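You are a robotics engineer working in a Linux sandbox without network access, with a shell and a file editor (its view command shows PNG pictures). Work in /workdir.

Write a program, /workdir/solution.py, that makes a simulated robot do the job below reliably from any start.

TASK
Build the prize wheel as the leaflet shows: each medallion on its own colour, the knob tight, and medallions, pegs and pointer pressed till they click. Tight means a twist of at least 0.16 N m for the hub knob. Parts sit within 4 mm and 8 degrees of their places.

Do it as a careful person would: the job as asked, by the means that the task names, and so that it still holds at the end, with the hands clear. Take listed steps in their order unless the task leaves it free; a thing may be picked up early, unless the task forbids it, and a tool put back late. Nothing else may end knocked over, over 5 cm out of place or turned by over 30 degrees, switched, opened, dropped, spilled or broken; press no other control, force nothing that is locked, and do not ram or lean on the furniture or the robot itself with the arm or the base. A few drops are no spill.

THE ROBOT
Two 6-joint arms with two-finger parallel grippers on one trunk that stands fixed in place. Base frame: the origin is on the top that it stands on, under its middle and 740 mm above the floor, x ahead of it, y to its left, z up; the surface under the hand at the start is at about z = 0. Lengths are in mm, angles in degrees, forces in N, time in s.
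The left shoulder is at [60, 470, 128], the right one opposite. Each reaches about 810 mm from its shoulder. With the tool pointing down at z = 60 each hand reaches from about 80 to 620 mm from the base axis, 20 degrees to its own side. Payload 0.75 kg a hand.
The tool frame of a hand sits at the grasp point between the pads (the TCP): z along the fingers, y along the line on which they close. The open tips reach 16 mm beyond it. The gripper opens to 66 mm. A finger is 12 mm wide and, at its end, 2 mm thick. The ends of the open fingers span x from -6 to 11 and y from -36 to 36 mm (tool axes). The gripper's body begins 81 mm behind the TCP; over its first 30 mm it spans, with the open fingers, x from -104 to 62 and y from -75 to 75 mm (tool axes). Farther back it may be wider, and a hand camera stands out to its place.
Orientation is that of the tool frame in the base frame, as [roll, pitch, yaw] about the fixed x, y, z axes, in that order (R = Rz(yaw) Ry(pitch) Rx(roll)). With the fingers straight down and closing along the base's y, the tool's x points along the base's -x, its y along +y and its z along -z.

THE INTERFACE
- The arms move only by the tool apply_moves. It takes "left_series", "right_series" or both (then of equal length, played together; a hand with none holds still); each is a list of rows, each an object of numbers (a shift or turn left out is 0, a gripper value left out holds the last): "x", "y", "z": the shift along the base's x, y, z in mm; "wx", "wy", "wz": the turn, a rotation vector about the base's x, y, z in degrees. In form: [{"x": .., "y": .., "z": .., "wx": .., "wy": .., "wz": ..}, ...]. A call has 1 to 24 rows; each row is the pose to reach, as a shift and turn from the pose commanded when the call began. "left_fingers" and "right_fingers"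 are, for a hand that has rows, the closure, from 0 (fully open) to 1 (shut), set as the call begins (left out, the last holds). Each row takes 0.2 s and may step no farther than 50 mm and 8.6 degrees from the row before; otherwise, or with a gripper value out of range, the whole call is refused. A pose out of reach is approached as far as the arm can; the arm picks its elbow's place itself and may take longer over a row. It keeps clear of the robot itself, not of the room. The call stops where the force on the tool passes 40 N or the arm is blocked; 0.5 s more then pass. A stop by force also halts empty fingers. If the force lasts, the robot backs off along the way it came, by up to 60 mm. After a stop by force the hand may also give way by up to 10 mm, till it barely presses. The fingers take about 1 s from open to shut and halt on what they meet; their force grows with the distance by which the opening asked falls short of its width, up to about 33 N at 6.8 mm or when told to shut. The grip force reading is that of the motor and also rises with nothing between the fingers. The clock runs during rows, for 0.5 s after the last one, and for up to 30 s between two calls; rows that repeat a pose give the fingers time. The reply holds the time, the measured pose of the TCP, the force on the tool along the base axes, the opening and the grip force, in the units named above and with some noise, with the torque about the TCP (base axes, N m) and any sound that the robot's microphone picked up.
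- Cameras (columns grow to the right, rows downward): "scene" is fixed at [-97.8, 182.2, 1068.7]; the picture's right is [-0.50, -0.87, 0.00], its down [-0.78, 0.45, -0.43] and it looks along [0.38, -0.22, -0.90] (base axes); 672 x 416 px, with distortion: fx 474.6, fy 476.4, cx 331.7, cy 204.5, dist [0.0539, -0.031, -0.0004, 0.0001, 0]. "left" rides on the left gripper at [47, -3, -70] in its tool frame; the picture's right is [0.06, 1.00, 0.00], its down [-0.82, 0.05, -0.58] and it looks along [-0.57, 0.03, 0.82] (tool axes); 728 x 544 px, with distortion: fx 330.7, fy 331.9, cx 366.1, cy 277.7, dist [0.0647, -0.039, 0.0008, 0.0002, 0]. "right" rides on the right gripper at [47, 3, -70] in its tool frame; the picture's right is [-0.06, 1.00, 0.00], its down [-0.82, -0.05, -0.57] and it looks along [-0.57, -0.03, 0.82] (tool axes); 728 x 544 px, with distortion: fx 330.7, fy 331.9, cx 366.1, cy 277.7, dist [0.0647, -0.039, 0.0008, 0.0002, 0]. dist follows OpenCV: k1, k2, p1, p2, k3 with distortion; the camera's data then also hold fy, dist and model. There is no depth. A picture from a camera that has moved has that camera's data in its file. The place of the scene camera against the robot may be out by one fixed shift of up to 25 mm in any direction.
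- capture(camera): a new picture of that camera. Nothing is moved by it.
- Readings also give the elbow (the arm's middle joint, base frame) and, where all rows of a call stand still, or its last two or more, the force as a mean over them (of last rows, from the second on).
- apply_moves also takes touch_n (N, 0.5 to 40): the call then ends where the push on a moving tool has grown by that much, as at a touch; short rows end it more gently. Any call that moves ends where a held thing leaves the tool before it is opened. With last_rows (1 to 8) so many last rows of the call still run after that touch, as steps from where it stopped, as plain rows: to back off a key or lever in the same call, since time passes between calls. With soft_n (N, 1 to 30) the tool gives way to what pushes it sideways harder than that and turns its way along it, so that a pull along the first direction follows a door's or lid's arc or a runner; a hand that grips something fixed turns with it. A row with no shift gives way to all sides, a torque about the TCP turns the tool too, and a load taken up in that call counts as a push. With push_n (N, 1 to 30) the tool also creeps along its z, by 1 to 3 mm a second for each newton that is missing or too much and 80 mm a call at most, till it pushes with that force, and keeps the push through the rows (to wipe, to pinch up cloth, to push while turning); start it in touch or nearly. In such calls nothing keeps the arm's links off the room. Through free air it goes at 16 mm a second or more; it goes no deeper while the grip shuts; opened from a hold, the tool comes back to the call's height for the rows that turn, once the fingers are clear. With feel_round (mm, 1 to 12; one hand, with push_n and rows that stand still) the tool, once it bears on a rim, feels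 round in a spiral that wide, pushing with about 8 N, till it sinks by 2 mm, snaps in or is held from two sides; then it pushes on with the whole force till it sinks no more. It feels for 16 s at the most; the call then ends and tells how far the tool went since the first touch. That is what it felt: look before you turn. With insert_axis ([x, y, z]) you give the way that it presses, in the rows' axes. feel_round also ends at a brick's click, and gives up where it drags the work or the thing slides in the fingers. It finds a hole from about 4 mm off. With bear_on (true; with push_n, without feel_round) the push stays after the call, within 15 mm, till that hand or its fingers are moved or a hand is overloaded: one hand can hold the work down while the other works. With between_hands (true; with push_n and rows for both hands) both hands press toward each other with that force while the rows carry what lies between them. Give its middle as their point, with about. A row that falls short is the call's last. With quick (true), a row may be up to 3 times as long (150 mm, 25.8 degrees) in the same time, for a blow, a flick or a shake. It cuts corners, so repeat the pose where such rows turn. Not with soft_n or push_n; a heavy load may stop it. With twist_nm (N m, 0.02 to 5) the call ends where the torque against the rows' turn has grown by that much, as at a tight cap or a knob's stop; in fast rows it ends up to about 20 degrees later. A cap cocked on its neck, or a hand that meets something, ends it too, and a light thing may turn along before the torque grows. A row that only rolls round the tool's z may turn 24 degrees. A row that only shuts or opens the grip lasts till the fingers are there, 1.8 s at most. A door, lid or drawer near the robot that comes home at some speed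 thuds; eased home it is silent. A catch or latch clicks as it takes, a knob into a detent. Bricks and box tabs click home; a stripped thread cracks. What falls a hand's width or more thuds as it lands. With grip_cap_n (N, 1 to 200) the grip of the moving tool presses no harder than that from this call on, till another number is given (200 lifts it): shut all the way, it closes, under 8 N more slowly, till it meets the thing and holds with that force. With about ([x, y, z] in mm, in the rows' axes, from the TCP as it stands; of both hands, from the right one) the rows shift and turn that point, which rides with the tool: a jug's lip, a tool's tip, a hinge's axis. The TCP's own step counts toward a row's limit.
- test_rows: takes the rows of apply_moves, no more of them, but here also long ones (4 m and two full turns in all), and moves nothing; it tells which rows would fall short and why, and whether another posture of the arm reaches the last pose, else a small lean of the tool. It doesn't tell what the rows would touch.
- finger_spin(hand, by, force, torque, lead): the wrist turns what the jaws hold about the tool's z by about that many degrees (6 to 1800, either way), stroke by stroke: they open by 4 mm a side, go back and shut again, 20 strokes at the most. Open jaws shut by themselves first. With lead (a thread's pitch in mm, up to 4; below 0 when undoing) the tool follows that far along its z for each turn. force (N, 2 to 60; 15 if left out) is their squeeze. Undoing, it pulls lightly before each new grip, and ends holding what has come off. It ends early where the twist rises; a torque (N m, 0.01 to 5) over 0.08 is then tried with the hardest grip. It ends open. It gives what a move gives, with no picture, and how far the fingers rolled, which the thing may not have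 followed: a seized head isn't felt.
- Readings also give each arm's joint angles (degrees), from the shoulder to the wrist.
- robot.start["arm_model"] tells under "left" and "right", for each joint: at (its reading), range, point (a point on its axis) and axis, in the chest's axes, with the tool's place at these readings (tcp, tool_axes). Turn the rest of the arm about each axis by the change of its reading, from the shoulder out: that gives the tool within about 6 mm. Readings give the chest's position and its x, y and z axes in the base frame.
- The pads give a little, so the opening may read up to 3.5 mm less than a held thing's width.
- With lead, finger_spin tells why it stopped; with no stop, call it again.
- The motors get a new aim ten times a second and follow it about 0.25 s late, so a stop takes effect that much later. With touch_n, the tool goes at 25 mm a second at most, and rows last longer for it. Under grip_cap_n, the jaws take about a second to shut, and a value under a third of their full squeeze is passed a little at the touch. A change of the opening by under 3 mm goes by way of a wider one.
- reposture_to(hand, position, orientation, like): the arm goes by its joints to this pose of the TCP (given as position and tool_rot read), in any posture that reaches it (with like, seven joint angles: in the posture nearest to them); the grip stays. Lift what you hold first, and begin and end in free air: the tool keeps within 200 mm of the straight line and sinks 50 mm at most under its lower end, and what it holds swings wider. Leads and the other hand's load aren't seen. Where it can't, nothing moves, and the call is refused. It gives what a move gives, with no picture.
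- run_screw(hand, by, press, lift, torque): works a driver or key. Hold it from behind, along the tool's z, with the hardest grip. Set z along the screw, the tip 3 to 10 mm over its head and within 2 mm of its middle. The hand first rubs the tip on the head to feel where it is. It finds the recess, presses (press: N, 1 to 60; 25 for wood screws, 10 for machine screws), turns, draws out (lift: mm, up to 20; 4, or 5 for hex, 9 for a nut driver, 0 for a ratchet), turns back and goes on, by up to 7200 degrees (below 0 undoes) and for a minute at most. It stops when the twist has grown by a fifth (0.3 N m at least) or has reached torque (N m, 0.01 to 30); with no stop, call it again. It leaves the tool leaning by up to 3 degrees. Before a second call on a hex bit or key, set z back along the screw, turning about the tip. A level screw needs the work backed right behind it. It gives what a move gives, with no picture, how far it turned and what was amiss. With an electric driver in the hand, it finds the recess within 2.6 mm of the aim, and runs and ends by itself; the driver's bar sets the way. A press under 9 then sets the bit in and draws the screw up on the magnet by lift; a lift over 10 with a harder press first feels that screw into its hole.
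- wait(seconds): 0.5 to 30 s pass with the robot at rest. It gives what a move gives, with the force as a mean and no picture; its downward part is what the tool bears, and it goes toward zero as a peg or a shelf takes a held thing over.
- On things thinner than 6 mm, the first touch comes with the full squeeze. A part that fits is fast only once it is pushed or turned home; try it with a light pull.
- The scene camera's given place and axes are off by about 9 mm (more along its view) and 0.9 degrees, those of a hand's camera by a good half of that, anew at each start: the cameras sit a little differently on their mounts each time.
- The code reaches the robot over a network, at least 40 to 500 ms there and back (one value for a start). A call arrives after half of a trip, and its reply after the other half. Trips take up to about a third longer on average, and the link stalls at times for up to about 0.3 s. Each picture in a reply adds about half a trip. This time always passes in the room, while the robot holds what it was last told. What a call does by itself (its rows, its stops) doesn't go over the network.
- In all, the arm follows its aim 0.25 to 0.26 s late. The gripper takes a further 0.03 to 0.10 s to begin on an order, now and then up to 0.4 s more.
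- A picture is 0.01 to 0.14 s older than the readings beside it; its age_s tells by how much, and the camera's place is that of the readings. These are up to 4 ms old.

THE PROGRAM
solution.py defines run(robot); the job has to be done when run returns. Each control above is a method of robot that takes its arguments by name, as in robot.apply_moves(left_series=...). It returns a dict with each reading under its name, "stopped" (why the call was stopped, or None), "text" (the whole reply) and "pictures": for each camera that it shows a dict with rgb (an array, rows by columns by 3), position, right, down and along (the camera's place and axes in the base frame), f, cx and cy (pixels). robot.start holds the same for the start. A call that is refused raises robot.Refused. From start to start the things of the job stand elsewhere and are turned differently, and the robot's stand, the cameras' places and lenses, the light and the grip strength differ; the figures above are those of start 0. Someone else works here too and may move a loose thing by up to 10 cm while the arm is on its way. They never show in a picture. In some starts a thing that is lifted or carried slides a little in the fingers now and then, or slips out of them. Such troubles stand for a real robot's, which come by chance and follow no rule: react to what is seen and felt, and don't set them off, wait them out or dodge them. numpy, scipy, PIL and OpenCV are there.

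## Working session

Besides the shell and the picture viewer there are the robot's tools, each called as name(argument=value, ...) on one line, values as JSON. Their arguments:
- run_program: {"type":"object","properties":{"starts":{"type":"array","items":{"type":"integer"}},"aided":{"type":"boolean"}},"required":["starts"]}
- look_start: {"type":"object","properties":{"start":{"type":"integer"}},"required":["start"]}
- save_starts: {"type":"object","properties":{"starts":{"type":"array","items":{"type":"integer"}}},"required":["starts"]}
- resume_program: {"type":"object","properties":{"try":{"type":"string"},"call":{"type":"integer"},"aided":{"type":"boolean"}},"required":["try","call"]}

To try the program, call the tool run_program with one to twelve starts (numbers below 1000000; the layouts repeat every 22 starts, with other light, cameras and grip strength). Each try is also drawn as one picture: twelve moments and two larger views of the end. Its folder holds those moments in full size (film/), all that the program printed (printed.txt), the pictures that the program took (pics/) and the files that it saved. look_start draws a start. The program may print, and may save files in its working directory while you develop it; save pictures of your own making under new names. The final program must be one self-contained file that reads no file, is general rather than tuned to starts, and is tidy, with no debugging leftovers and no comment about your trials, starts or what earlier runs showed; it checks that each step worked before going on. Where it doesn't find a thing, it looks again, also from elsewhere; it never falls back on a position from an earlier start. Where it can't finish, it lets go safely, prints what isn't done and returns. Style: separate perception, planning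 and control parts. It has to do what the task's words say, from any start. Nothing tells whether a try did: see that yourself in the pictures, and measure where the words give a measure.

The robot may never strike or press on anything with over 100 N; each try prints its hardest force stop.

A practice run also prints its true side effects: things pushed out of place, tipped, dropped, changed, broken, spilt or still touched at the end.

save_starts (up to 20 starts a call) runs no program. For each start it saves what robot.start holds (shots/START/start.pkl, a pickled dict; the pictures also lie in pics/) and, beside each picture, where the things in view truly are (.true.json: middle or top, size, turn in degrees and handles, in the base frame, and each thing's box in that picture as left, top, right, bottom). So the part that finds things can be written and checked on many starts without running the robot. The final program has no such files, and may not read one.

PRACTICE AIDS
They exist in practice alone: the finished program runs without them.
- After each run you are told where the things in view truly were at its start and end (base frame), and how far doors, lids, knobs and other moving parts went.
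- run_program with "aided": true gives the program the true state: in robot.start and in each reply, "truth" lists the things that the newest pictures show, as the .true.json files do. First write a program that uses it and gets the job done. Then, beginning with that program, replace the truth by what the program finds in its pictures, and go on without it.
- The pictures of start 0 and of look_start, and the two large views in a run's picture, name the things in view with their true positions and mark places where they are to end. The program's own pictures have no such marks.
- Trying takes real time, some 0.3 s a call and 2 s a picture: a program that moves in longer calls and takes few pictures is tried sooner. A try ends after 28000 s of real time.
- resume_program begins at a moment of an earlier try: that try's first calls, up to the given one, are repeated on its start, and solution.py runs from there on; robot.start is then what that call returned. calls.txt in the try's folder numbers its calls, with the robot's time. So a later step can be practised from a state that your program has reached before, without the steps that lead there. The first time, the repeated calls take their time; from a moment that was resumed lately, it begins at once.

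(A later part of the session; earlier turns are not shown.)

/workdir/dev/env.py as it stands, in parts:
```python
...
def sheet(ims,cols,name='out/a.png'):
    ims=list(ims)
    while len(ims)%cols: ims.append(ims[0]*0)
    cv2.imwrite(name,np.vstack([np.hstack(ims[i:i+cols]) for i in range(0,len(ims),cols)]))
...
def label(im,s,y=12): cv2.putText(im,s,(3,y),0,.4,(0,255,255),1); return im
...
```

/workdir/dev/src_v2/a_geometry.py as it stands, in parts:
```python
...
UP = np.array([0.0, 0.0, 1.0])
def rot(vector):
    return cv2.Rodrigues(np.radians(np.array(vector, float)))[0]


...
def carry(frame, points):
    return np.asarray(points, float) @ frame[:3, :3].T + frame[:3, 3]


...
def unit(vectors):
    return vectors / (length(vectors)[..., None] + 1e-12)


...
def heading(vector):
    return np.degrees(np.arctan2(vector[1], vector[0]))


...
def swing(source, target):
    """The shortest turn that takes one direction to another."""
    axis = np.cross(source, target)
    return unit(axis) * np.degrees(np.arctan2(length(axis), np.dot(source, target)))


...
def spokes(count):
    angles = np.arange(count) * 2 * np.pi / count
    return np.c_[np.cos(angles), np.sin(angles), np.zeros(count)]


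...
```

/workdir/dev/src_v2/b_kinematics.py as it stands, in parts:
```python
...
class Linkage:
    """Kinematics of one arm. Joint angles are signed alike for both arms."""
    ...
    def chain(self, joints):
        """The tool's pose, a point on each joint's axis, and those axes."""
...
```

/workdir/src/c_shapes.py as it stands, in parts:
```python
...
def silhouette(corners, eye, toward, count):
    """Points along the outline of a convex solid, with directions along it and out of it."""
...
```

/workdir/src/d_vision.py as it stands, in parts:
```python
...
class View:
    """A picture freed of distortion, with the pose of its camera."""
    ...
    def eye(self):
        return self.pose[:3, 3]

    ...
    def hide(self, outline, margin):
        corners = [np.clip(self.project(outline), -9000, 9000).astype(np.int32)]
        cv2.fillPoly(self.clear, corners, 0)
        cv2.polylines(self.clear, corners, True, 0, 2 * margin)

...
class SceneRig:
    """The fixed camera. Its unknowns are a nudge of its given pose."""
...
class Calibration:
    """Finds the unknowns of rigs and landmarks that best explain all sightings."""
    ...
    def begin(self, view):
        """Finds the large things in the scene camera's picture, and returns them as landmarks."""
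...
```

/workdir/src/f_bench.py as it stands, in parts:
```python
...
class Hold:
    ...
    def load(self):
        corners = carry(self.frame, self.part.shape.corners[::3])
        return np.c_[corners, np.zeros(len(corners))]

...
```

```bash
cd /workdir; cat src/i_job.py
```

```text
# =============================================================================================
# Control, second part: the job.
# =============================================================================================

class Job:
    PATIENCE = 12  # setbacks that are borne for one part
    REFITS = 6  # how often a part may have to be fitted anew
    TIGHT = .28  # N m beyond the wrist's own friction; .16 are asked
    THREAD = 1.25  # mm that the knob sinks in one turn

    def __init__(self, robot):
        self.robot, self.seeds = robot, itertools.count()
        self.arms = [Arm(robot, "left"), Arm(robot, "right")]
        self.bench = self.scene = self.hold = None
        self.tight = False

    # ----- Getting about -----

    def travel(self, arm, joints, **options):
        """Takes an arm to a posture, with the other one out of its way."""
        for other in self.arms:
            if other is not arm and joints is not arm.rest:
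                self.park(other)
        if self.hold and self.hold.arm is arm:
            arm.travel(joints, self.bench.space([self.hold.part]), self.hold.load)
            self.check_hold()
        else:
            arm.travel(joints, self.bench.space(), **options)

    def park(self, *arms):
        for arm in arms:
            if not arm.parked:
                self.travel(arm, arm.rest)

    def reach(self, arm, tool, **options):
        self.travel(arm, arm.posture(tool), **options)
        arm.settle(tool)

    def check_hold(self, leg=None):
        if not self.hold.firm:
            raise Setback(f"the {self.hold.part.shape.name} is not in the hand")
        if leg and abs(wrap(self.hold.key[1] - leg.give.key[1])) > 15:
            raise Setback(f"the {self.hold.part.shape.name} has swivelled in the hand")

    # ----- Looking -----

    def look(self, arm):
        view = arm.look()
        if self.hold and self.hold.arm is arm:
            self.check_hold()
            self.hold.sight(arm.mask(view) if self.hold.part.shape is WHEEL else view)
        return arm.mask(view)

    def overview(self):
        view = View(self.robot.capture(camera="scene")["pictures"]["scene"])
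        view.rig = self.scene = self.scene or SceneRig(view)
        view.pose = self.scene.camera(None)
        trace("look", None, view)  # DEV
        return view

    def visit(self, arm, postures):
        """Pictures from each of the postures."""
        for joints in tour(arm.joints, postures):
            self.reach(arm, arm.linkage.tool(joints), opening=WIDE_OPEN)
            yield arm.look()

    def sweep(self, area, on_top):
        """Each arm with its pictures of its share of an area; of the base too if `on_top`."""
        space, cells = self.bench.space(), self.bench.floor(area.cells(25).reshape(-1, 3))
        cells = cells[(space.distance(cells + 75 * UP) > 15) & ((cells[:, 2] < 5) | on_top)] + 10 * UP
        nearer = np.argmin(length(cells[:, None] - self.bench.shoulders), 1)
        for index, arm in sorted(enumerate(self.arms), key=lambda pair: pair[1].parked):
            if np.mean(nearer == index) > .12:
                for view in self.visit(arm, cover(arm.rig, cells[nearer == index], space, next(self.seeds))):
                    yield arm, view

    def orient(self):
        """Calibrates the cameras and arms on the large things, and finds the small parts."""
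        def learn(arm, view):
            if arm not in seated and calibration.sight_fingers(view, arm.opening):
                seated.append(arm)
            views.append(arm.mask(view))
            for mark in sorted(marks, key=lambda mark: length(mark.frame[:3, 3] - view.eye)):
                if length(mark.frame[:3, 3] - view.eye) < 520:
                    calibration.sight(view, mark)
            for thing, mark in zip(bench.large, marks):
                bench.move(thing, mark.frame)

        calibration, seated, views, self.scene = Calibration(), [], [], None
        for arm in self.arms:
            arm.follow(joint_line(arm.linkage, arm.joints, arm.rest))
            arm.rig = calibration.add(HandRig(arm.linkage, arm.rig.given))
        before = self.overview()
        marks = calibration.begin(before)
        bench = self.bench = Bench([Thing(mark.shape, mark.guess) for mark in marks],
                                   np.array([arm.linkage.shoulder for arm in self.arms]))
        for arm, beside in zip(self.arms, (bench.wheel, bench.tray)):
            for distances, count in (((340, 400), 1), ((200, 300), 3)):
                postures = [joints for thing in (beside, bench.base) for joints in vantages(
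                    arm.rig, [thing.frame[:3, 3]], bench.space(), distances, count, next(self.seeds))]
                for view in self.visit(arm, postures):
                    learn(arm, view)
        for arm, view in self.sweep(bench.scatter, False):
            learn(arm, view)
        for view in [before, *views]:
            view.pose = view.rig.camera(view.joints)
        if bench.review(before) | self.review():
            raise Setback("something was moved during the calibration")
        bench.take_stock(views, bench.scatter)

    def review(self):
        """Checks from above that the large things lie where they did. Tells if one was moved."""
        self.park(*self.arms)
        return self.bench.review(self.overview(), self.hold and self.hold.part)

    def survey(self, area):
        self.bench.take_stock([arm.mask(view) for arm, view in self.sweep(area, True)], area)

    def find(self, seats):
        """The part to fit next, looked for ever more widely if none is known."""
        def rank(part):
            way = min(length(seat.frame[:3, 3] - part.middle) for seat in seats if seat.kind is part.shape)
            return part.frame[2, 2] < .9, way

        for least, area in ((.55, self.bench.scatter), (.42, self.bench.table), (0, None)):
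            parts = [part for part in self.bench.parts
                     if part.score > least and any(seat.kind is part.shape for seat in seats)]
            if parts:
                return min(parts, key=rank)
            if area:
                self.survey(area)
        raise Setback(f"no {seats[0].kind.name} is to be seen")

    def miss(self, part, spot):
        """Looks for a part that is not where it should be."""
        if part is self.bench.wheel:
            part.frame = level(self.bench.floor(spot[None])[0], heading(part.frame[:, 0]))
        else:
            self.bench.candidates.remove(part)
            self.bench.refuted += [part] * int(part.score < .65)
        if part.score > .5:
            self.review()
            if part is not self.bench.wheel:
                self.survey(Area(spot, 135, 135))

    # ----- Handling -----

    def pick(self, part, grasp):
        arm, kind = grasp.arm, part.shape
        self.reach(arm, lifted(arm.linkage, grasp.tool, HOVER), opening=grasp.opening)
        floor = carry(part.frame, kind.corners)[:, 2].min()
        estimate, planned = examined(self.look(arm), part), replace(part)
        if not estimate:
            self.miss(part, part.middle)
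            raise Setback(f"the {kind.name} is not where it was seen")
        for attempt in range(3):
            part.frame = estimate.frame
            goal = brought(grasp.tool, planned.frame, part.frame, kind)
            if length(part.middle - planned.middle) > 7 or length(gap(goal, grasp.tool)[3:]) > 14:
                raise Setback(f"the {kind.name} lies otherwise than it seemed to")
            standoff = max(5.5 - lowest(grasp.tool, grasp.opening) + floor, 0)
            poised = shifted(goal, UP * standoff)
            if attempt and length((arm.tip - carry(poised, GRIP)) * [1, 1, .5]) < 1.5:
                break
            if not attempt:
                arm.glide(shifted(poised, 2 * UP), 9)
            arm.settle(poised, 1)
            estimate = estimate.loosened(arm.tool, WOBBLE).refined(self.look(arm), kind)
            trace("closer", part, estimate)  # DEV
            if estimate.share < .15:
                raise Setback(f"the {kind.name} is not between the fingers")
        if arm.tip[2] > carry(goal, GRIP)[2] + 1:
            arm.sink(arm.tip[2] - carry(goal, GRIP)[2], 1.5, 3)
        arm.grip()
        self.hold = Hold(part, grasp, inverse(arm.tool) @ estimate.frame)
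        self.check_hold()
        arm.rise(HOVER)
        self.check_hold()

    def set_down(self, leg):
        """Sets the held part on a free spot."""
        hold, arm = self.hold, self.hold.arm
        self.reach(arm, shifted(leg.give.tool, UP * HOVER))
        self.look(arm)
        self.check_hold(leg)
        goal = hold.bringing(leg.give.tool, leg.stop.frame)
        arm.glide(arm.over(goal, STANDOFF + 2), 9)
        arm.settle(arm.over(goal, STANDOFF), 2)
        arm.sink(arm.tip[2] - carry(goal, GRIP)[2] + 2.5, 1, STANDOFF - 3)
        self.let_go(leg.give.opening)
        hold.part.frame = brought(hold.part.frame, hold.part.frame, leg.stop.frame, hold.part.shape)

    def let_go(self, opening):
        hold, arm = self.hold, self.hold.arm
        self.check_hold()
        hold.part.frame, self.hold = arm.tool @ hold.frame, None
        arm.release(opening)
        arm.rise(HOVER)

    def sight_seat(self, arm, seat, tolerance=15):
        """Looks at a seat, notes where its holder lies, and returns the seat's estimate."""
        expected = seat.expected()
        target = seat.sighted(self.look(arm), expected)
        if not target.share:
            self.review()
            raise Setback(f"the seat of the {seat.kind.name} is not to be seen")
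        self.bench.move(seat.holder, target.frame @ inverse(seat.place))
        if length(gap(target.frame, expected.frame)[:3]) > tolerance:
            raise Setback(f"the seat of the {seat.kind.name} has moved")
        return target

    def line_up(self, leg, target, bias):
        """Poises the held part over its seat. Returns the seat's estimate and the tool's pose
        with the part home."""
        seat, hold, arm = leg.stop.seat, self.hold, self.hold.arm
        for attempt in range(4):
            self.check_hold(leg)
            home = hold.bringing(leg.give.tool, shifted(target.frame, bias))
            poised = arm.over(shifted(home, UP * seat.entry), seat.lead + STANDOFF)
            way = carry(poised, hold.frame[:3, 3]) - carry(arm.tool, hold.frame[:3, 3])
            trace("line_up", hold, target, way)  # DEV
            if attempt == 3 or length(way * [1, 1, .2]) < 1 and length(gap(poised, arm.tool)[3:]) < 3:
                return target, home
            if length(way) > 6 or length(gap(poised, arm.tool)[3:]) > 3:
                arm.glide(shifted(poised, 3 * UP), 10)
            arm.settle(poised, .75, hold.frame[:3, 3])
            target = seat.sighted(self.look(arm), target)

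    def insert(self, leg, target):
        """Puts the held part in its seat."""
        seat, part, arm = leg.stop.seat, self.hold.part, self.hold.arm
        finish = self.press if seat.clicks else self.screw if seat.kind is KNOB else self.slide
        for attempt, aside in enumerate((0, 0, 1.3, -1.3)):
            target, home = self.line_up(leg, target, unit(arm.tool[:3, 0] * [1, 1, 0]) * aside)
            height = carry(home, GRIP)[2]
            if finish(arm, seat, home, arm.tip[2] - height - seat.entry, attempt):
                self.let_go(leg.give.opening)
                if finish == self.slide:
                    self.confirm(arm, part, target)
                return self.bench.fill(seat, part)
            arm.relax()
            arm.rise(height + seat.entry + seat.lead + STANDOFF + 10 - arm.tip[2])
            arm.settle(arm.tool)
            target = seat.sighted(self.look(arm), target.loosened(seat.holder.frame, 1.5, 1.5, .1, .1, .1, 2))
        raise Setback(f"the {seat.kind.name} does not go in")

    def press(self, arm, seat, home, air, attempt):
        """Presses a part into its seat. Tells if it clicked, or at least stands upright in there.
        A peg would stand just as deep beside its socket, so it has to click."""
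        clicks = arm.clicks
        left = arm.sink(air + seat.entry + 6, 6 + attempt, air - 2)
        if arm.clicks == clicks and left < 6 + seat.entry / 3 and seat.kind is PEG:
            arm.sink(max(left, 2), 12)
        if arm.clicks > clicks or left > 6 + seat.entry / 3 or seat.kind is PEG:
            return arm.clicks > clicks
        arm.relax()
        self.look(arm)
        return (arm.tool @ self.hold.frame)[2, 2] > .99

    @staticmethod
    def slide(arm, seat, home, air, attempt):
        """Starts a part gently on its pin and, if it goes on, lowers it all the way."""
        if arm.sink(air + 8, 3 + attempt, air - seat.lead - 2) > 3:
            return False
        arm.glide(shifted(home, 4 * UP), 5)
        arm.sink(max(arm.tip[2] - carry(home, GRIP)[2], 0) + 1.5, 2.5)
        return True

    def screw(self, arm, seat, home, air, attempt):
        """Starts the knob on its thread. Tells if it then holds against a light pull."""
        return (arm.sink(air + 5, 2.5, air - 2) > 1
                and self.stroke(arm, carry(arm.tool, self.hold.frame[:3, 3]))
                and arm.sink(-9, 2.5) > 3)

    def stroke(self, arm, axis):
        """Turns the knob clockwise about its axis. Tells if it ran freely all the way."""
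        tool, turns = arm.tool, np.linspace(0, STROKE / 2 - arm.joints[5], 47)[1:]
        path = [shifted(turned(tool, -UP * turn, axis), -UP * self.THREAD * turn / 360) for turn in turns]
        return arm.follow(map(arm.posture, path), twist_nm=.2)

    def confirm(self, arm, part, target):
        """Makes sure with a picture that a part lies on its seat."""
        turn = heading(part.frame[:, 0]) - heading(target.frame[:, 0])
        guess = target.at(level((0, 0, 0), turn)).loosened(target.frame, 2, 2, 2, 1, 1, 3)
        seen = guess.refined(self.look(arm), part.shape, 10)
        trace("confirm", part, seen, guess)  # DEV
        if seen.share < .25 or length(gap(seen.frame, guess.frame)[:3]) > 4.5:
            self.miss(part, part.middle)
            raise Setback(f"the {part.shape.name} does not lie on its seat")
        if part is self.bench.wheel:
            part.frame = level([*seen.frame[:2, 3], 34], heading(seen.frame[:, 0]))

    # ----- Work on the fitted parts -----

    def tighten(self, seat):
        """Turns the knob, stroke by stroke, till it withstands a fresh grip too."""
        def grasp():
            return shifted(tool, (knob.frame[:3, 3] - carry(tool, GRIP)) * [1, 1, 0])

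        arm, tool = wrench(self.arms, seat)
        opening, free, idle = 2 * KNOB.radius + 22, True, []
        self.reach(arm, shifted(tool, 25 * UP), opening=opening)
        knob = self.sight_seat(arm, seat).at(pose(3 * UP)).loosened(seat.frame, 0, 0, 3, 0, 0, 0)
        arm.glide(shifted(grasp(), 3 * UP), 9)
        for _ in range(14):
            for _ in range(3):
                arm.settle(grasp(), 1)
                seen = knob.loosened(knob.frame, 2, 2, 1, .3, .3, .1).refined(self.look(arm), KNOB)
                trace("knob", round(seen.share, 2), seen.frame[:3, 3], arm.tip)  # DEV
                knob = seen if seen.share > .3 else knob
                if length(gap(grasp(), arm.tool)[:2]) < 1.5:
                    break
            arm.grip()
            if not arm.holds(KNOB):
                arm.release(opening)
                if seen.share < .3:
                    return self.undo(seat)
                raise Setback("the knob slid out of the fingers")
            if not free and self.withstands(arm, np.median(idle)):
                self.tight = True
                arm.play([arm.command] * 4, opening=opening)
                arm.rise(HOVER)
                return True
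            free = self.stroke(arm, knob.frame[:3, 3])
            knob = replace(knob, frame=shifted(knob.frame, (arm.tip - knob.frame[:3, 3]) * [1, 1, 0]))
            arm.release(opening)
            arm.spin(arm.posture(grasp())[5] - arm.joints[5] - 2)
            idle.append(abs(arm.torque))
        raise Setback("the knob does not get tight")

    def withstands(self, arm, idle):
        """Twists the knob on a little at a time. Tells if the twist rose to that of a tight knob."""
        for _ in range(10):
            arm.spin(3)
            if arm.torque - idle > self.TIGHT:
                print(f"the knob is twisted tight with {arm.torque - idle:.2f} N m")
                return True
        return False

    @property
    def unclicked(self):
        """How many of the fitted parts, by the sounds so far, have still to click home."""
        return (sum(seat.filled and seat.clicks for seat in self.bench.seats)
                - sum(arm.clicks for arm in self.arms))

    def push_home(self, seat, force):
        """Presses on a fitted part with the shut fingers."""
        arm, tool = thumb(self.bench.space(), self.arms, seat)
        before = seat.frame
        self.reach(arm, shifted(tool, UP * HOVER), opening=FORK)
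        tool = shifted(tool, gap(self.sight_seat(arm, seat).frame, before)[:3])
        arm.glide(arm.over(tool, STANDOFF + 6), 9, opening=0)
        arm.settle(arm.over(tool, STANDOFF + 3), 1)
        air = arm.tip[2] - carry(tool, GRIP)[2]
        arm.sink(air + 7, force, air - 3)
        arm.relax()
        arm.rise(HOVER)

    def secure(self, seat):
        """Presses the part in a seat, and then its neighbours, till no click is missing."""
        fitted = sorted((other for other in self.bench.seats if other.filled and other.clicks),
                        key=lambda other: length(gap(other.frame, seat.frame)[:3]))
        for other, force in [(seat, 10)] + [(other, 15) for other in fitted[:3]]:
            if self.unclicked > 0:
                self.push_home(other, force)
        return self.unclicked <= 0 or self.undo(seat)

    def undo(self, seat):
        """Counts a part that cannot be made fast as loose again, to be fitted anew."""
        print(f"the {seat.kind.name} has to be fitted anew")
        self.recover()
        self.bench.empty(seat)
        return True

    def turn_wheel(self, aim, tolerance):
        """Turns the wheel to a heading by a medallion, with the open fingers as a fork."""
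        def remaining():
            return wrap(aim - heading(wheel.frame[:, 0]))

        wheel, turn = self.bench.wheel, wrap(aim - heading(self.bench.wheel.frame[:, 0]))
        if abs(turn) > tolerance:
            free = [arm for arm in self.arms if not self.hold or arm is not self.hold.arm]
            arm, seat, place, share = fork(self.bench, free, turn)
            self.reach(arm, shifted(wheel.frame @ place, UP * HOVER), opening=FORK)
            self.sight_seat(arm, seat)
            turn = share * (turn + wrap(remaining() - turn))
            arm.glide(shifted(wheel.frame @ place, 2 * UP), 9)
            arm.settle(wheel.frame @ place, 2)
            angles = np.linspace(0, turn + 2.5 * np.sign(turn), int(abs(turn) / 6) + 4)
            path = [arm.posture(wheel.frame @ level((0, 0, 0), angle) @ place) for angle in angles]
            wheel.frame = wheel.frame @ level((0, 0, 0), turn)
            arm.follow(path, opening=31)
            arm.release(FORK)
            arm.rise(HOVER)
            self.sight_seat(arm, seat)
            self.secure(seat)
        return abs(remaining()) <= tolerance

    # ----- The sequence -----

    def carry_on(self, part, seats, setbacks):
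        """Brings a part one leg nearer to a seat, or into it."""
        leg, turn = Planner(self.bench, self.arms, part, seats, self.hold, setbacks).next_leg()
        trace("leg", part, leg, turn)  # DEV
        if turn:
            return self.turn_wheel(heading(self.bench.wheel.frame[:, 0]) + turn, min(abs(turn) / 2, 12))
        arm, seat, target = leg.give.arm, leg.stop.seat, None
        if seat and part.shape is WHEEL:  # once in the hand, the wheel hides the axle
            target = seat.expected()
            if not self.hold:
                self.reach(arm, lookout(leg.give.tool, seat))
                target = self.sight_seat(arm, seat)
        if not self.hold:
            self.pick(part, leg.take)
        if seat:
            self.reach(arm, lookout(leg.give.tool, seat))
            if target:
                self.look(arm)
            self.insert(leg, target or self.sight_seat(arm, seat))
        else:
            self.set_down(leg)

    def recover(self):
        """Brings the hands clear after a setback, and looks for a part that has got away."""
        lost = self.hold if self.hold and not self.hold.firm else None
        if lost:
            lost.arm.release(max(lost.grasp.opening, lost.arm.opening + 8))
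        for arm in self.arms:
            height = 100 + (self.hold.part.shape.pinch if self.hold else 0)
            if arm.tip[2] < height:
                arm.relax()
                arm.rise(height - arm.tip[2])
        if lost:
            self.hold = None
            self.miss(lost.part, lost.arm.tip)

    def persist(self, action):
        """Repeats an action, which is told the number of setbacks so far, till it says it is done."""
        setbacks = troubled = 0
        for _ in range(2 * self.PATIENCE):
            try:
                if troubled:
                    self.recover()
                troubled = False
                if action(setbacks):
                    return
            except (Setback, self.robot.Refused) as setback:
                print("setback:", setback)
                trace("setback", setback)  # DEV
                setbacks, troubled = setbacks + 1, True
                if setbacks == self.PATIENCE:
                    break
        raise Setback("too many setbacks")

    def fit_one(self, seats):
        """Fills one of the seats."""
        def advance(setbacks):
            nonlocal part, since
            if part in self.bench.candidates and setbacks > since + 2 and not self.hold:
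                self.miss(part, part.middle)
            if part not in self.bench.candidates:
                part, since = self.find(seats), setbacks
            self.carry_on(part, [seat for seat in seats if seat.kind is part.shape], setbacks)
            return any(seat.filled for seat in seats)

        part, since = None, 0
        self.persist(advance)
        seat = next(seat for seat in seats if seat.filled)
        if seat.kind is KNOB:
            self.persist(lambda setbacks: self.tighten(seat))
            self.persist(lambda setbacks: self.review() or True)  # the wheel may have turned along
        elif seat.clicks:
            self.persist(lambda setbacks: self.secure(seat))

    def home(self, tolerance):
        """Turns the wheel's red sector to the pointer's post, as the leaflet shows it."""
        self.persist(lambda setbacks: any(self.turn_wheel(heading(self.bench.base.frame[:, 0]), limit)
                                          for limit in np.linspace(tolerance, 6.5, 4)))

    def build(self):
        self.persist(lambda setbacks: self.orient() or True)
        for _ in range(len(self.bench.seats) + self.REFITS):
            empty = self.bench.due
            if not empty:
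                break
            trace("checkpoint", self, empty)  # DEV
            if empty[0].kind is SPACER:
                self.home(3)
            self.fit_one(empty)
        self.persist(lambda setbacks: self.review() or True)
        self.home(6)

    def withdraw(self):
        """Sets down whatever is still in a hand, and brings both hands clear."""
        if self.hold:
            self.set_down(Planner(self.bench, self.arms, self.hold.part, [], self.hold, 0).refuge())
        if self.bench:
            self.park(*self.arms)
        return True

    def arrears(self):
        """What is not done."""
        if not self.bench:
            return ["the kit was not found, so nothing is built"]
        return ([f"a {seat.kind.name} is not fitted" for seat in self.bench.seats if not seat.filled]
                + ["the knob is not tight"] * (not self.tight)
                + ["a part has not clicked home"] * max(self.unclicked, 0))


def run(robot):
    job = Job(robot)
    for task in (job.build, job.recover, lambda: job.persist(lambda setbacks: job.withdraw())):
        try:
            task()
        except (Setback, robot.Refused) as setback:
            print("gave up:", setback)
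    for arrear in job.arrears():
        print("not done:", arrear)
    if not job.arrears():
        print("the prize wheel is built")
```

```bash
cd /workdir; cat dev/an45.py dev/an46.py dev/x12.py dev/x9.py dev/an47.py dev/env.py dev/ck.py
```

```text
exec(open('dev/env.py').read())
exec(open('dev/ck.py').read())
def changes(before,after,floor):
    change=tone(cv2.GaussianBlur(after.rgb,(0,0),.8))-tone(cv2.GaussianBlur(before.rgb,(0,0),.8))
    change=length(change-cv2.GaussianBlur(change,(0,0),12))
    s=sample(change,after.project(floor+8*UP)); s=gaussian_filter(s,1.8)-gaussian_filter(s,6)
    peaks=(s==maximum_filter(s,11))&(s>.02)
    o=np.argsort(-s[peaks]); return floor[peaks][o],s[peaks][o],s
ims=[]
for d in ['047_start2','047_start37','047_start51','047_start52','047_start57']:
    R=rec(d); job,_=load(d,100); b=job.bench
    cells=b.table.cells(4); cells=b.floor(cells.reshape(-1,3)).reshape(cells.shape)
    for name,t,n0,n1,ns,fl in pickle.load(open('runs/%s/cases.pkl'%d,'rb')):
        P,S,s=changes(R.view(n0),R.view(n1),cells); e=length((P-t['centre'])[:,:2]); i=np.argmin(e)
        print(d[9:],name[:6],t['tilt'],'rank',i,'err %.0f'%e[i],'s %.2f'%S[i],len(S),S[:5])
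        if name in('knob','pointer','peg'): ims.append(np.uint8(np.clip(s*2500,0,255)))
sheet(ims,5)
exec(open('dev/env.py').read())
exec(open('dev/ck.py').read())
def tinted(view, kind, frame):
    eye = carry(inverse(frame), view.eye); out=[]
    for (corners,colour),sign in zip(kind.solids,(1,-1)):
        z0,z1=corners[:,2].min(),corners[:,2].max()
        side=spokes(32); 
        P=np.vstack([side*kind.radius+UP*z for z in np.arange(z0+2,z1-1,3)]+[side*r+UP*(z1 if sign>0 else z0) for r in (4,8)])
        N=np.vstack([side for z in np.arange(z0+2,z1-1,3)]+[side*0+UP*sign]*2)
        px=view.project(carry(frame,P[np.sum(unit(eye-P)*N,1)>.3])); px=px[view.shows(px)]
        l=sample(view.likeness[colour],px)/255.
        out+=list(l if sign>0 else 1-l)
    return np.mean(out) if out else .5
def bored(view,kind,frame):
    eye=carry(inverse(frame),view.eye); total=0
    for z,side in ((0,-1),(kind.height,1)):
        if unit(eye-UP*z)[2]*side>.25:
            out=spokes(24); total-=side*evidence(view,frame,Edges(out*4.3+UP*z,np.cross(UP,out),out),2)[2].max(1).mean()
    return total
def studied(views, kind, spot):
    tilts = (0, 45, 90, 135, 180) + (-45, -90, -135) * (kind is POINTER)
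    guesses=[locate(views, kind, resting(kind, spot, yaw, tilt), 17.5)
             for tilt in tilts for yaw in range(0, 360, 30 if tilt % 180 or kind is POINTER else 360)]
    guesses=sorted(guesses,key=lambda g:-g[0])[:38]
    res=[]
    for (score,frame),flip in itertools.product(guesses,(0,)):
        mid=carry(frame,UP*kind.height/2); frame=turned(frame,frame[:3,0]*flip,mid)
        est=Estimate(frame,np.eye(6)/100)
        for doubt in (1,.5):
            est=Estimate(est.frame,np.eye(6)/100).loosened(pose(mid),doubt*np.array([2.5,2.5,3,15,15,15])); sh=[]; ti=[]
            for v in views:
                est=est.loosened(est.frame,1,1,1,.3,.3,.3).refined(v,kind,1); sh.append(est.share); ti.append(tinted(v,kind,est.frame) if kind in MEDALLIONS else bored(v,kind,est.frame) if kind is KNOB else 0)
        res.append((np.mean(sh),np.mean(ti),locate(views,kind,est.frame,1.25)[0],est.frame))
    return res
for d in sys.argv[1:]:
    d='047_start'+d
    R=rec(d); job,_=load(d,100); b=job.bench
    for name,t,n0,n1,ns,fl in pickle.load(open('runs/%s/cases.pkl'%d,'rb')):
        k=[k for k in KINDS if k.name==name][0]; c=np.array(t['centre'],float); V=[R.view(n) for n in ns]
        if k is POINTER:
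            c={'37':(165,92,12),'52':(231,-189,12),'57':(368,-305,14)}.get(d[-2:]); 
            if not c: continue
            c=np.array(c,float); V=[R.view(m) for m in sorted([m for m in R.meta if m['side'] and m['n']>n1],key=lambda m:length(m['pose'][:3,3]-c))[:14]]; V=[v for v in V if v.shows(v.project(c+spokes(8)*20)).all()][:4]
        if not(k in (KNOB,POINTER) or k in MEDALLIONS and t['tilt']>20): continue
        if not V: print('no views',name); continue
        t0=time.time(); res=studied(V,k,np.r_[c[:2],fl]); res.sort(key=lambda r:-sum(r[:3])); u=[]
        for r in res:
            if all(r[3][:3,2]@q[3][:3,2]<.9 for q in u): u.append(r)
        print(d[9:],name[:6],t['tilt'],t['yaw'],'%.0fs'%(time.time()-t0),(carry(u[0][3],UP*k.height/2)-c).round(),' | '.join('%.2f %.2f %.2f t%.0f h%.0f'%(*r[:3],np.degrees(np.arccos(r[3][2,2])),heading(r[3][:,2])) for r in u[:2]),flush=True)
MAXSB=60
def main(job):
    job.persist(lambda s: job.orient() or True); b=job.bench; rng=np.random.default_rng(int(job.arms[0].readings[1]*1000)%1000)
    for k in range(2): job.fit_one(b.due)
    CASES=[]
    for kind in [KNOB,POINTER,*MEDALLIONS,SPACER,PEG,PEG]:
      try:
        job.review(); n0=SPY.n; seats=[s for s in b.seats if s.kind is kind]
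        P=[p for p in b.parts if p.shape is kind and p.score>.5 and p.frame[2,2]>.9 and not hasattr(p,'dropped')]
        if not P: continue
        part=P[0]; part.dropped=1; take=min(Planner(b,job.arms,part,seats,None,0).start.values(),key=lambda g:g.cost); job.pick(part,take); arm=take.arm
        sp=b.space([part])
        for k in range(999):
            at=b.floor(np.array([[rng.uniform(150,420),rng.uniform(-330,130),0]]))[0]; tool=arm.tool
            goal=turned(pose(at+UP*rng.uniform(45,70)+UP*20*(kind in(SPACER,POINTER)),hand_axes(heading(at-arm.linkage.shoulder))),polar(rng.uniform(0,60),rng.uniform(0,360)),at+50*UP)
            if strain(arm.rig,goal)<.8 and sp.clearance(goal,np.vstack([hand_body(66),job.hold.load]))>8: break
        job.reach(arm,goal); job.hold=None; arm.release(66); arm.rise(60); job.review(); n1=SPY.n
        T=[t for t in SPY.truth if t['name'].endswith(kind.name) and not any(length(p.middle-t['centre'])<14 for p in b.parts if p is not part)]
        if not T: print('no truth',kind.name); t=dict(centre=at,tilt=-1,name=kind.name,yaw=0)
        else: t=min(T,key=lambda t:length(t['centre']-at))
        print(kind.name[:5],r1(at),t['centre'],t['tilt'])
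        part.frame=level(np.array(t['centre'])-UP*kind.height/2); spot=np.array(t['centre'],float)
        arm=min(job.arms,key=lambda a:length(spot-a.linkage.shoulder))
        Q=vantages(arm.rig,[spot],b.space(),(150,200),60,0); C=[]
        D=[unit((arm.linkage.tool(q)@arm.rig.mount)[:3,3]-spot) for q in Q]
        for k in range(4 if Q else 0): C.append(int(np.argmin([max([d@D[c] for c in C],default=d[2]) for d in D])))
        ns=[v.n for v in job.visit(arm,[Q[c] for c in C])]
        CASES.append((kind.name,t,n0,n1,ns,float(b.floor(spot[None])[0][2]))); pickle.dump(CASES,open('cases.pkl','wb'))
      except (Setback,SPY.Refused) as e:
        print('setback',str(e)[:60]); job.persist(lambda s: job.recover() or True)
        if job.hold: job.withdraw()
MAXSB=60
_main=main
def drop(job,rng,target):
    arm=job.hold.arm; tool=arm.tool; goal=None
    for share in (.6,.4,.2,.05):
        goal=goal if goal is not None else arm.linkage.solve(shifted(tool,(target-tool[:3,3])*[share,share,0]+UP*rng.uniform(0,40)),5)
    path=route(arm.linkage,arm.joints,goal,job.bench.space([job.hold.part]),np.vstack([hand_body(round(arm.opening)),job.hold.load]))
    k=rng.integers(0,max(len(path)//2,1))
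    if k: arm.follow(path[:k])
    log('DROP',SPY.n,job.hold.part.shape.name,r1(arm.tip))
    arm.follow(path[k:],opening=arm.opening+8); arm.grip()
def main(job):
    if any('peg' in t['name'] and t['tilt']>45 for t in SPY.truth): return _main(job)
    job.persist(lambda s: job.orient() or True); b=job.bench; rng=np.random.default_rng(int(job.arms[0].readings[1]*1000)%1000)
    for kind in [KNOB,*MEDALLIONS,POINTER,SPACER,PEG,BEARING]:
        checkpoint(job,kind.name); seats=[s for s in b.seats if s.kind is kind]; state=dict(dropped=0,n=0)
        def act(sb):
            state['n']+=1
            P=[p for p in b.parts if p.shape is kind and p.score>.5]
            part=job.hold.part if job.hold else min(P,key=lambda p:p.frame[2,2]) if len(P)==len(seats) else job.find(seats)
            log('STATE',SPY.n,kind.name,'%.2f'%part.score,r1(part.middle),r1(part.frame[:3,2]),true_of(kind,part.frame))
            if state['dropped'] and not job.hold and (part.frame[2,2]>.9 and state['dropped']>1 or state['n']>6): return True
            leg,turn=Planner(b,job.arms,part,seats,job.hold,sb).next_leg(); trace('leg',part,leg,turn)
            if state['dropped'] and not job.hold and part.frame[2,2]>.9:
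                job.reach(leg.take.arm,lifted(leg.take.arm.linkage,leg.take.tool,HOVER),opening=leg.take.opening)
                if examined(job.look(leg.take.arm),part): return True
                job.miss(part,part.middle); return False
            if not job.hold: job.pick(part,leg.take)
            if not state['dropped']:
                state['dropped']=1; drop(job,rng,b.base.frame[:3,3]); job.recover(); return False
            job.set_down(leg if not leg.stop.seat else Planner(b,job.arms,part,seats,job.hold,sb).refuge())
        try: job.persist(act)
        except Setback as e: print('gave up',kind.name)
        if SPY.n>1000: break
exec(open('dev/env.py').read())
_s=search; LOG=[]
def search(*a):
    r=_s(*a)
    if a[3][2,2]<.01: LOG.append('| %.2f'%r[1])
    return r
def trace(tag,*a):
    if tag=='sight': LOG.append('%.2f'%a[2].share)
ims=[]
for s in [6,21]+list(range(500,520)):
    st=pickle.load(open('shots/%d/start.pkl'%s,'rb')); v=View(st['pictures']['scene']); v.rig=SceneRig(v); eye=v.eye.round(); LOG.clear()
    M=Calibration().begin(v); T=json.load(open('shots/%d/pics/000_scene.true.json'%s))['things']
    e=[round(length((M[i].frame[:3,3]-[t for t in T if t['name']==n][0]['centre'])[:2])) for i,n in ((0,'wheel base'),(2,'prize wheel'))]
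    print(s,eye,e,' '.join(LOG))
    if eye[2]<1000: ims.append(label(draw(v,np.vstack([carry(m.frame,m.shape.edges(v,m.frame).points) for m in M])),str(s)))
sheet(ims,2)
import os
os.environ['OMP_NUM_THREADS']=os.environ['OPENBLAS_NUM_THREADS']='1'
import glob,pickle,time,json,sys
for _f in sorted(glob.glob('/workdir/src/*.py')): exec(compile(open(_f).read(),_f,'exec'))
np.set_printoptions(suppress=True,precision=2,linewidth=200)
def dots(im,px,sc,col=(0,255,255),rad=1):
    for u in px:
        if abs(u).max()<2000: cv2.circle(im,tuple(np.round(((u+.5)*sc-.5)*8).astype(int).tolist()),int(8*rad),col,-1,cv2.LINE_AA,3)
    return im
def draw(v,Ps,sc=1,im=None,col=(0,255,255),rad=1):
    if im is None: im=cv2.resize(v.rgb[:,:,::-1],None,fx=sc,fy=sc,interpolation=cv2.INTER_CUBIC if sc>1 else cv2.INTER_AREA)
    return dots(im,v.project(Ps),sc,col,rad)
def sheet(ims,cols,name='out/a.png'):
    ims=list(ims)
    while len(ims)%cols: ims.append(ims[0]*0)
    cv2.imwrite(name,np.vstack([np.hstack(ims[i:i+cols]) for i in range(0,len(ims),cols)]))
def trace(*a): pass
class Rec:
    def __init__(s,d):
        s.d=d; s.D=D=pickle.load(open(d+'/log.pkl','rb')); st=D['start']; s.marks=D['marks']; s.rigs={}
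        for k,(g,v) in D['rigs'].items(): s.rigs[k]=HandRig(Linkage(st['arm_model'][k],st['chest position']),g); s.rigs[k].values[:len(v)]=v
        s.meta=D['views']; F=sorted([f for f in glob.glob(d+'/pics/*.png')],key=lambda f:int(os.path.basename(f).split('_')[0]))
        for m,f in zip(s.meta,F[-len(s.meta):] if len(F)>=len(s.meta) else F[3:]): m['file']=f
    def view(s,m,final=True):
        if not isinstance(m,dict): m=[x for x in s.meta if x['n']==m][0]
        v=View(dict(m['pic'],rgb=cv2.imread(m['file'])[:,:,::-1].copy())); v.m=m; raw=v.pose; v.pose=m['pose']; v.n=m['n']
        if m['side']:
            v.rig=s.rigs[m['side']]; v.joints=m["joints"] if int(s.d[5:8])>32 else v.rig.linkage.sharpen(m["joints"],raw@inverse(v.rig.given))
            if final: v.pose=v.rig.camera(v.joints)
            for o in Fingers(m['opening']).sides: v.hide(carry(v.pose@inverse(v.rig.mount),o),3)
        return v
    def truth(s):
        T=[]
        for m in s.meta:
            for t in m['truth'] or []:
                if not any(t['name']==u['name'] and length(np.subtract(t['centre'],u['centre']))<4 for u in T): T.append(t)
        return T
def kind_of(t):
    n=t['name']
    for k in KINDS:
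        if n.endswith(k.name): return k
def frame_of(t,flip=False):
    k=kind_of(t); c=np.array(t['centre'],float)
    if k is POINTER: return level(c+polar(20,t['yaw'])-UP*9.5,t['yaw']+180)
    A=np.eye(3)
    if t['tilt']>45: A=rot([0,0,t['yaw']+90+180*flip])@rot([0,t['tilt'],0])
    return pose(c,A)@pose(-UP*k.height/2)
def crop(v,c,half,sc,*sets):
    u=v.project(np.array([c]))[0].round().astype(int); M=np.float32([[sc,0,(half-u[0]+.5)*sc-.5],[0,sc,(half-u[1]+.5)*sc-.5]])
    im=cv2.warpAffine(v.rgb[:,:,::-1],M,(int(2*half*sc),)*2,flags=cv2.INTER_CUBIC); im=np.uint8(255*(im/255.)**.75)
    for P,col in zip(sets,((255,255,0),(255,0,255),(0,255,0))): dots(im,v.project(P)-u+half,sc,col,.8)
    return im[::-1,::-1].copy()
def label(im,s,y=12): cv2.putText(im,s,(3,y),0,.4,(0,255,255),1); return im
_R={}
def rec(n):
    if n not in _R: _R[n]=Rec(glob.glob('runs/%s*'%n)[0] if '_' not in n else 'runs/'+n)
    return _R[n]
SURV='005_start5 005_start21 006_start1 006_start2 006_start6 006_start9 006_start10 006_start12 006_start17 006_start19'.split()
import re
class _U(pickle.Unpickler):
    def persistent_load(s,n): return None if n=='SPY' else eval(n,globals())
def load(d,n):
    N=sorted(int(re.findall(r'ck(\d+)',f)[0]) for f in glob.glob('runs/%s/ck*.pkl'%d)); n=[x for x in N if x>=n][0]
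    return _U(open('runs/%s/ck%d.pkl'%(d,n),'rb')).load()[0],n
```

```bash
cd /workdir; cat > dev/an48.py <<'EOF'
exec(open('dev/env.py').read())
R=[]
for d in sorted(glob.glob('shots/*')):
    f=d+'/pics/000_scene.true.json'
    if not os.path.exists(f): continue
    T={t['name']:t for t in json.load(open(f))['things']}
    if 'wheel base' in T and 'prize wheel' in T:
        b=np.array(T['wheel base']['centre']); w=np.array(T['prize wheel']['centre'])
        st=pickle.load(open(d+'/start.pkl','rb')); v=View(st['pictures']['scene']); v.rig=SceneRig(v); eye=v.eye.round()
        M=Calibration().begin(v); P=[m.frame for m in M]
        print(d[6:],eye,b[:2],(w-b)[:2].round(),'tray',(P[1]-P[0])[:2,3].round(),'leaf',(P[4]-P[0])[:2,3].round(),'yaw',np.round([heading(p[:,0]) for p in P]))
EOF
python3 dev/an48.py
```

```text
0 [ -98.  182. 1069.] [358.  40.] [ 15. 276.] tray [   8. -299.] leaf [183.   0.] yaw [-89. -89. -59.  11.   0.]
1 [  43.   89. 1067.] [308.  90.] [  1. 296.] tray [   7. -299.] leaf [193.  16.] yaw [-90. -90. -88. -17.   1.]
10 [ -62. -137. 1461.] [358.  40.] [ 18. 300.] tray [   3. -300.] leaf [186.  10.] yaw [-90. -90. -59.  11.   2.]
11 [   8.   39. 1146.] [310.  89.] [ -2. 318.] tray [   3. -298.] leaf [183.   1.] yaw [-89. -90. -81. -12.  -0.]
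12 [  59.  -24. 1066.] [358.  40.] [ 12. 262.] tray [   7. -299.] leaf [183.   2.] yaw [-90. -89.  -6.  24.   1.]
13 [-104.   -0. 1087.] [258.  90.] [ -3. 299.] tray [   4. -299.] leaf [191.  29.] yaw [-90. -90. -79. -10.  -1.]
14 [  20.  -20. 1156.] [358.  40.] [ -4. 307.] tray [  10. -299.] leaf [176. -39.] yaw [-89. -89. -88. -18.  -1.]
15 [  27.  130. 1114.] [308.  90.] [ 38. 300.] tray [   5. -298.] leaf [185.   0.] yaw [-90. -90. -73.  -3.   0.]
16 [ -34. -179. 1092.] [308.  88.] [  0. 300.] tray [   9. -297.] leaf [162.  60.] yaw [-89. -89. -86. -13.   1.]
17 [-106.   53. 1070.] [358.  40.] [ 36. 269.] tray [   5. -298.] leaf [193. -31.] yaw [-90. -90. -74.  -5.  -0.]
18 [  57.  106. 1091.] [308.  90.] [ 23. 275.] tray [   4. -299.] leaf [180.  39.] yaw [-90. -90. -66.   4.  -0.]
19 [-159.   39. 1101.] [371.  99.] [ -6. 282.] tray [-323. -166.] leaf [ 358. -119.] yaw [-90. -90. -53.  15.  -1.]
2 [ -25. -136. 1087.] [266. -21.] [ -5. 321.] tray [   1. -288.] leaf [188.  50.] yaw [-89. -89. -96. -24.   1.]
20 [ -86.   87. 1448.] [358.  90.] [ 21. 309.] tray [   3. -298.] leaf [185.  -1.] yaw [-90. -90. -58.  12.  -1.]
21 [-290. -573.  714.] [213.  81.] [ 27. 273.] tray [  -7. -297.] leaf [183.  19.] yaw [-90. -90. -74.  -3.  -1.]
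3 [-261. -190. 1394.] [308.  90.] [ 48. 261.] tray [   5. -301.] leaf [ 388. -267.] yaw [-90. -90. -72.  -4.   3.]
4 [-120.   -2. 1090.] [358.  40.] [ 17. 304.] tray [   0. -299.] leaf [193. -10.] yaw [-91. -91. -98. -29.   1.]
5 [ -11.  178. 1101.] [308.  90.] [ 16. 311.] tray [   3. -299.] leaf [340.  11.] yaw [-90. -90. -66.   3.   0.]
500 [ -65.  -42. 1104.] [308.  88.] [  0. 300.] tray [   3. -297.] leaf [162.  58.] yaw [-90. -90. -81. -14.   0.]
501 [-239. -247. 1402.] [358.  40.] [ 36. 269.] tray [  -0. -300.] leaf [194. -36.] yaw [-91. -91. -73.  -6.  -1.]
502 [ -70.  -50. 1052.] [308.  90.] [ 23. 275.] tray [   4. -300.] leaf [178.  39.] yaw [-90. -90. -65.   4.  -0.]
503 [ -69.  146. 1126.] [371.  99.] [ -6. 282.] tray [ -11. -308.] leaf [ 333. -130.] yaw [-90. -90. -54.  15.  -1.]
504 [  26.  -12. 1116.] [358.  90.] [ 21. 309.] tray [   4. -300.] leaf [184.  -1.] yaw [-90. -90. -57.  12.  -0.]
505 [-90.  -4. 607.] [213.  81.] [ 27. 273.] tray [  -5. -291.] leaf [186.  23.] yaw [-90. -90. -74.  -4.  -2.]
506 [  84.   66. 1143.] [358.  40.] [ 15. 276.] tray [   4. -299.] leaf [183.  -3.] yaw [-90. -90. -60.  10.  -1.]
507 [  73. -121. 1067.] [308.  90.] [  1. 296.] tray [   1. -300.] leaf [334.  14.] yaw [-91. -90. -91. -19.  -1.]
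508 [  -8. -130. 1121.] [266. -22.] [ -5. 322.] tray [  -4. -288.] leaf [189.  47.] yaw [-90. -90. -94. -25.   0.]
509 [ -97.   88. 1092.] [308.  90.] [ 48. 261.] tray [   3. -300.] leaf [ 390. -342.] yaw [-90. -90.  37. -21.  -0.]
510 [  34.  -57. 1136.] [358.  40.] [ 17. 304.] tray [   2. -300.] leaf [194. -11.] yaw [-91. -91. -98. -29.   1.]
511 [ -38.  281. 1071.] [308.  90.] [ 16. 311.] tray [   6. -299.] leaf [187. 347.] yaw [-90. -90. -67.   3.  -6.]
512 [ -95.  298. 1414.] [368.  43.] [-15. 299.] tray [  -3. -303.] leaf [173.  19.] yaw [-86. -90. -98. -29.  -4.]
513 [ -48.  196. 1079.] [358.  40.] [ 50. 296.] tray [   2. -299.] leaf [185.  -1.] yaw [-90. -90. -73.  -4.  -1.]
514 [  39.  209. 1075.] [358.  90.] [  7. 299.] tray [   1. -299.] leaf [193. -17.] yaw [-91. -91. -72.  -3.  -1.]
515 [  66.   15. 1160.] [358.  40.] [ 43. 286.] tray [   7. -299.] leaf [192.  -1.] yaw [-90. -90. -64.   5.   2.]
516 [  41.   -8. 1132.] [358.  40.] [ 18. 300.] tray [   1. -299.] leaf [184.   9.] yaw [-91. -91. -60.  11.   1.]
517 [-152.  627.  881.] [310.  89.] [ -1. 318.] tray [  -7. -296.] leaf [181.  -1.] yaw [-91. -91.   1. -36.  -2.]
518 [  82.   40. 1069.] [358.  40.] [ 12. 262.] tray [   2. -299.] leaf [184.  -1.] yaw [-91. -90.  28. -32.  -0.]
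519 [ -14.   45. 1111.] [258.  90.] [ -3. 299.] tray [   2. -299.] leaf [192.  27.] yaw [-91. -91. -80. -11.  -2.]
6 [-133.  560.  858.] [368.  43.] [-15. 299.] tray [  -5. -301.] leaf [170.  23.] yaw [-86. -90.  13. -26.  -4.]
7 [-263.   14. 1397.] [358.  40.] [ 50. 296.] tray [  -0. -299.] leaf [184.  -2.] yaw [-91. -91. -74.  -4.  -1.]
8 [ -98. -148. 1408.] [358.  90.] [  7. 299.] tray [   2. -299.] leaf [194. -16.] yaw [-90. -90. -72.  -2.  -0.]
9 [-293.  119. 1412.] [358.  40.] [ 44. 286.] tray [   6. -299.] leaf [359. -38.] yaw [-90. -90. -66.   5.   2.]
```

```bash
cd /workdir; cat > dev/an49.py <<'EOF'
exec(open('dev/env.py').read())
def limbs(linkage, joints):
    tool, points, _ = linkage.chain(joints)
    shoulder, elbow, wrist = points[1:4]
    return [(shoulder*[1,1,0.3], shoulder, 62), (shoulder, elbow, 58), (elbow, wrist, 58), (wrist, carry(tool,[-15,0,-95]), 80),(carry(tool,[0,0,-60]), carry(tool,[0,0,-15]), 45)]
ims=[]
for s in [6,21,505,517,19,3]:
    st=pickle.load(open('shots/%d/start.pkl'%s,'rb')); v=View(st['pictures']['scene']); v.rig=SceneRig(v)
    for side in ('left','right'):
        L=Linkage(st['arm_model'][side],st['chest position']); q=np.array(st[side+'_joint angles'])[L.MOVING]*L.signs
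        for a,b,r in limbs(L,q):
            toward=unit((a+b)/2-v.eye); disc=spokes(16)@rot(swing(UP,toward)).T*r
            v.hide(silhouette(np.vstack([a+disc,b+disc]),v.eye,toward,40)[0],1)
    im=v.rgb[:,:,::-1].copy(); im[cv2.morphologyEx(v.clear,cv2.MORPH_GRADIENT,np.ones((2,2)))>0]=(0,255,255); ims.append(label(im,str(s)))
sheet(ims,2)
EOF
python3 dev/an49.py
```

```text
(no output)
```

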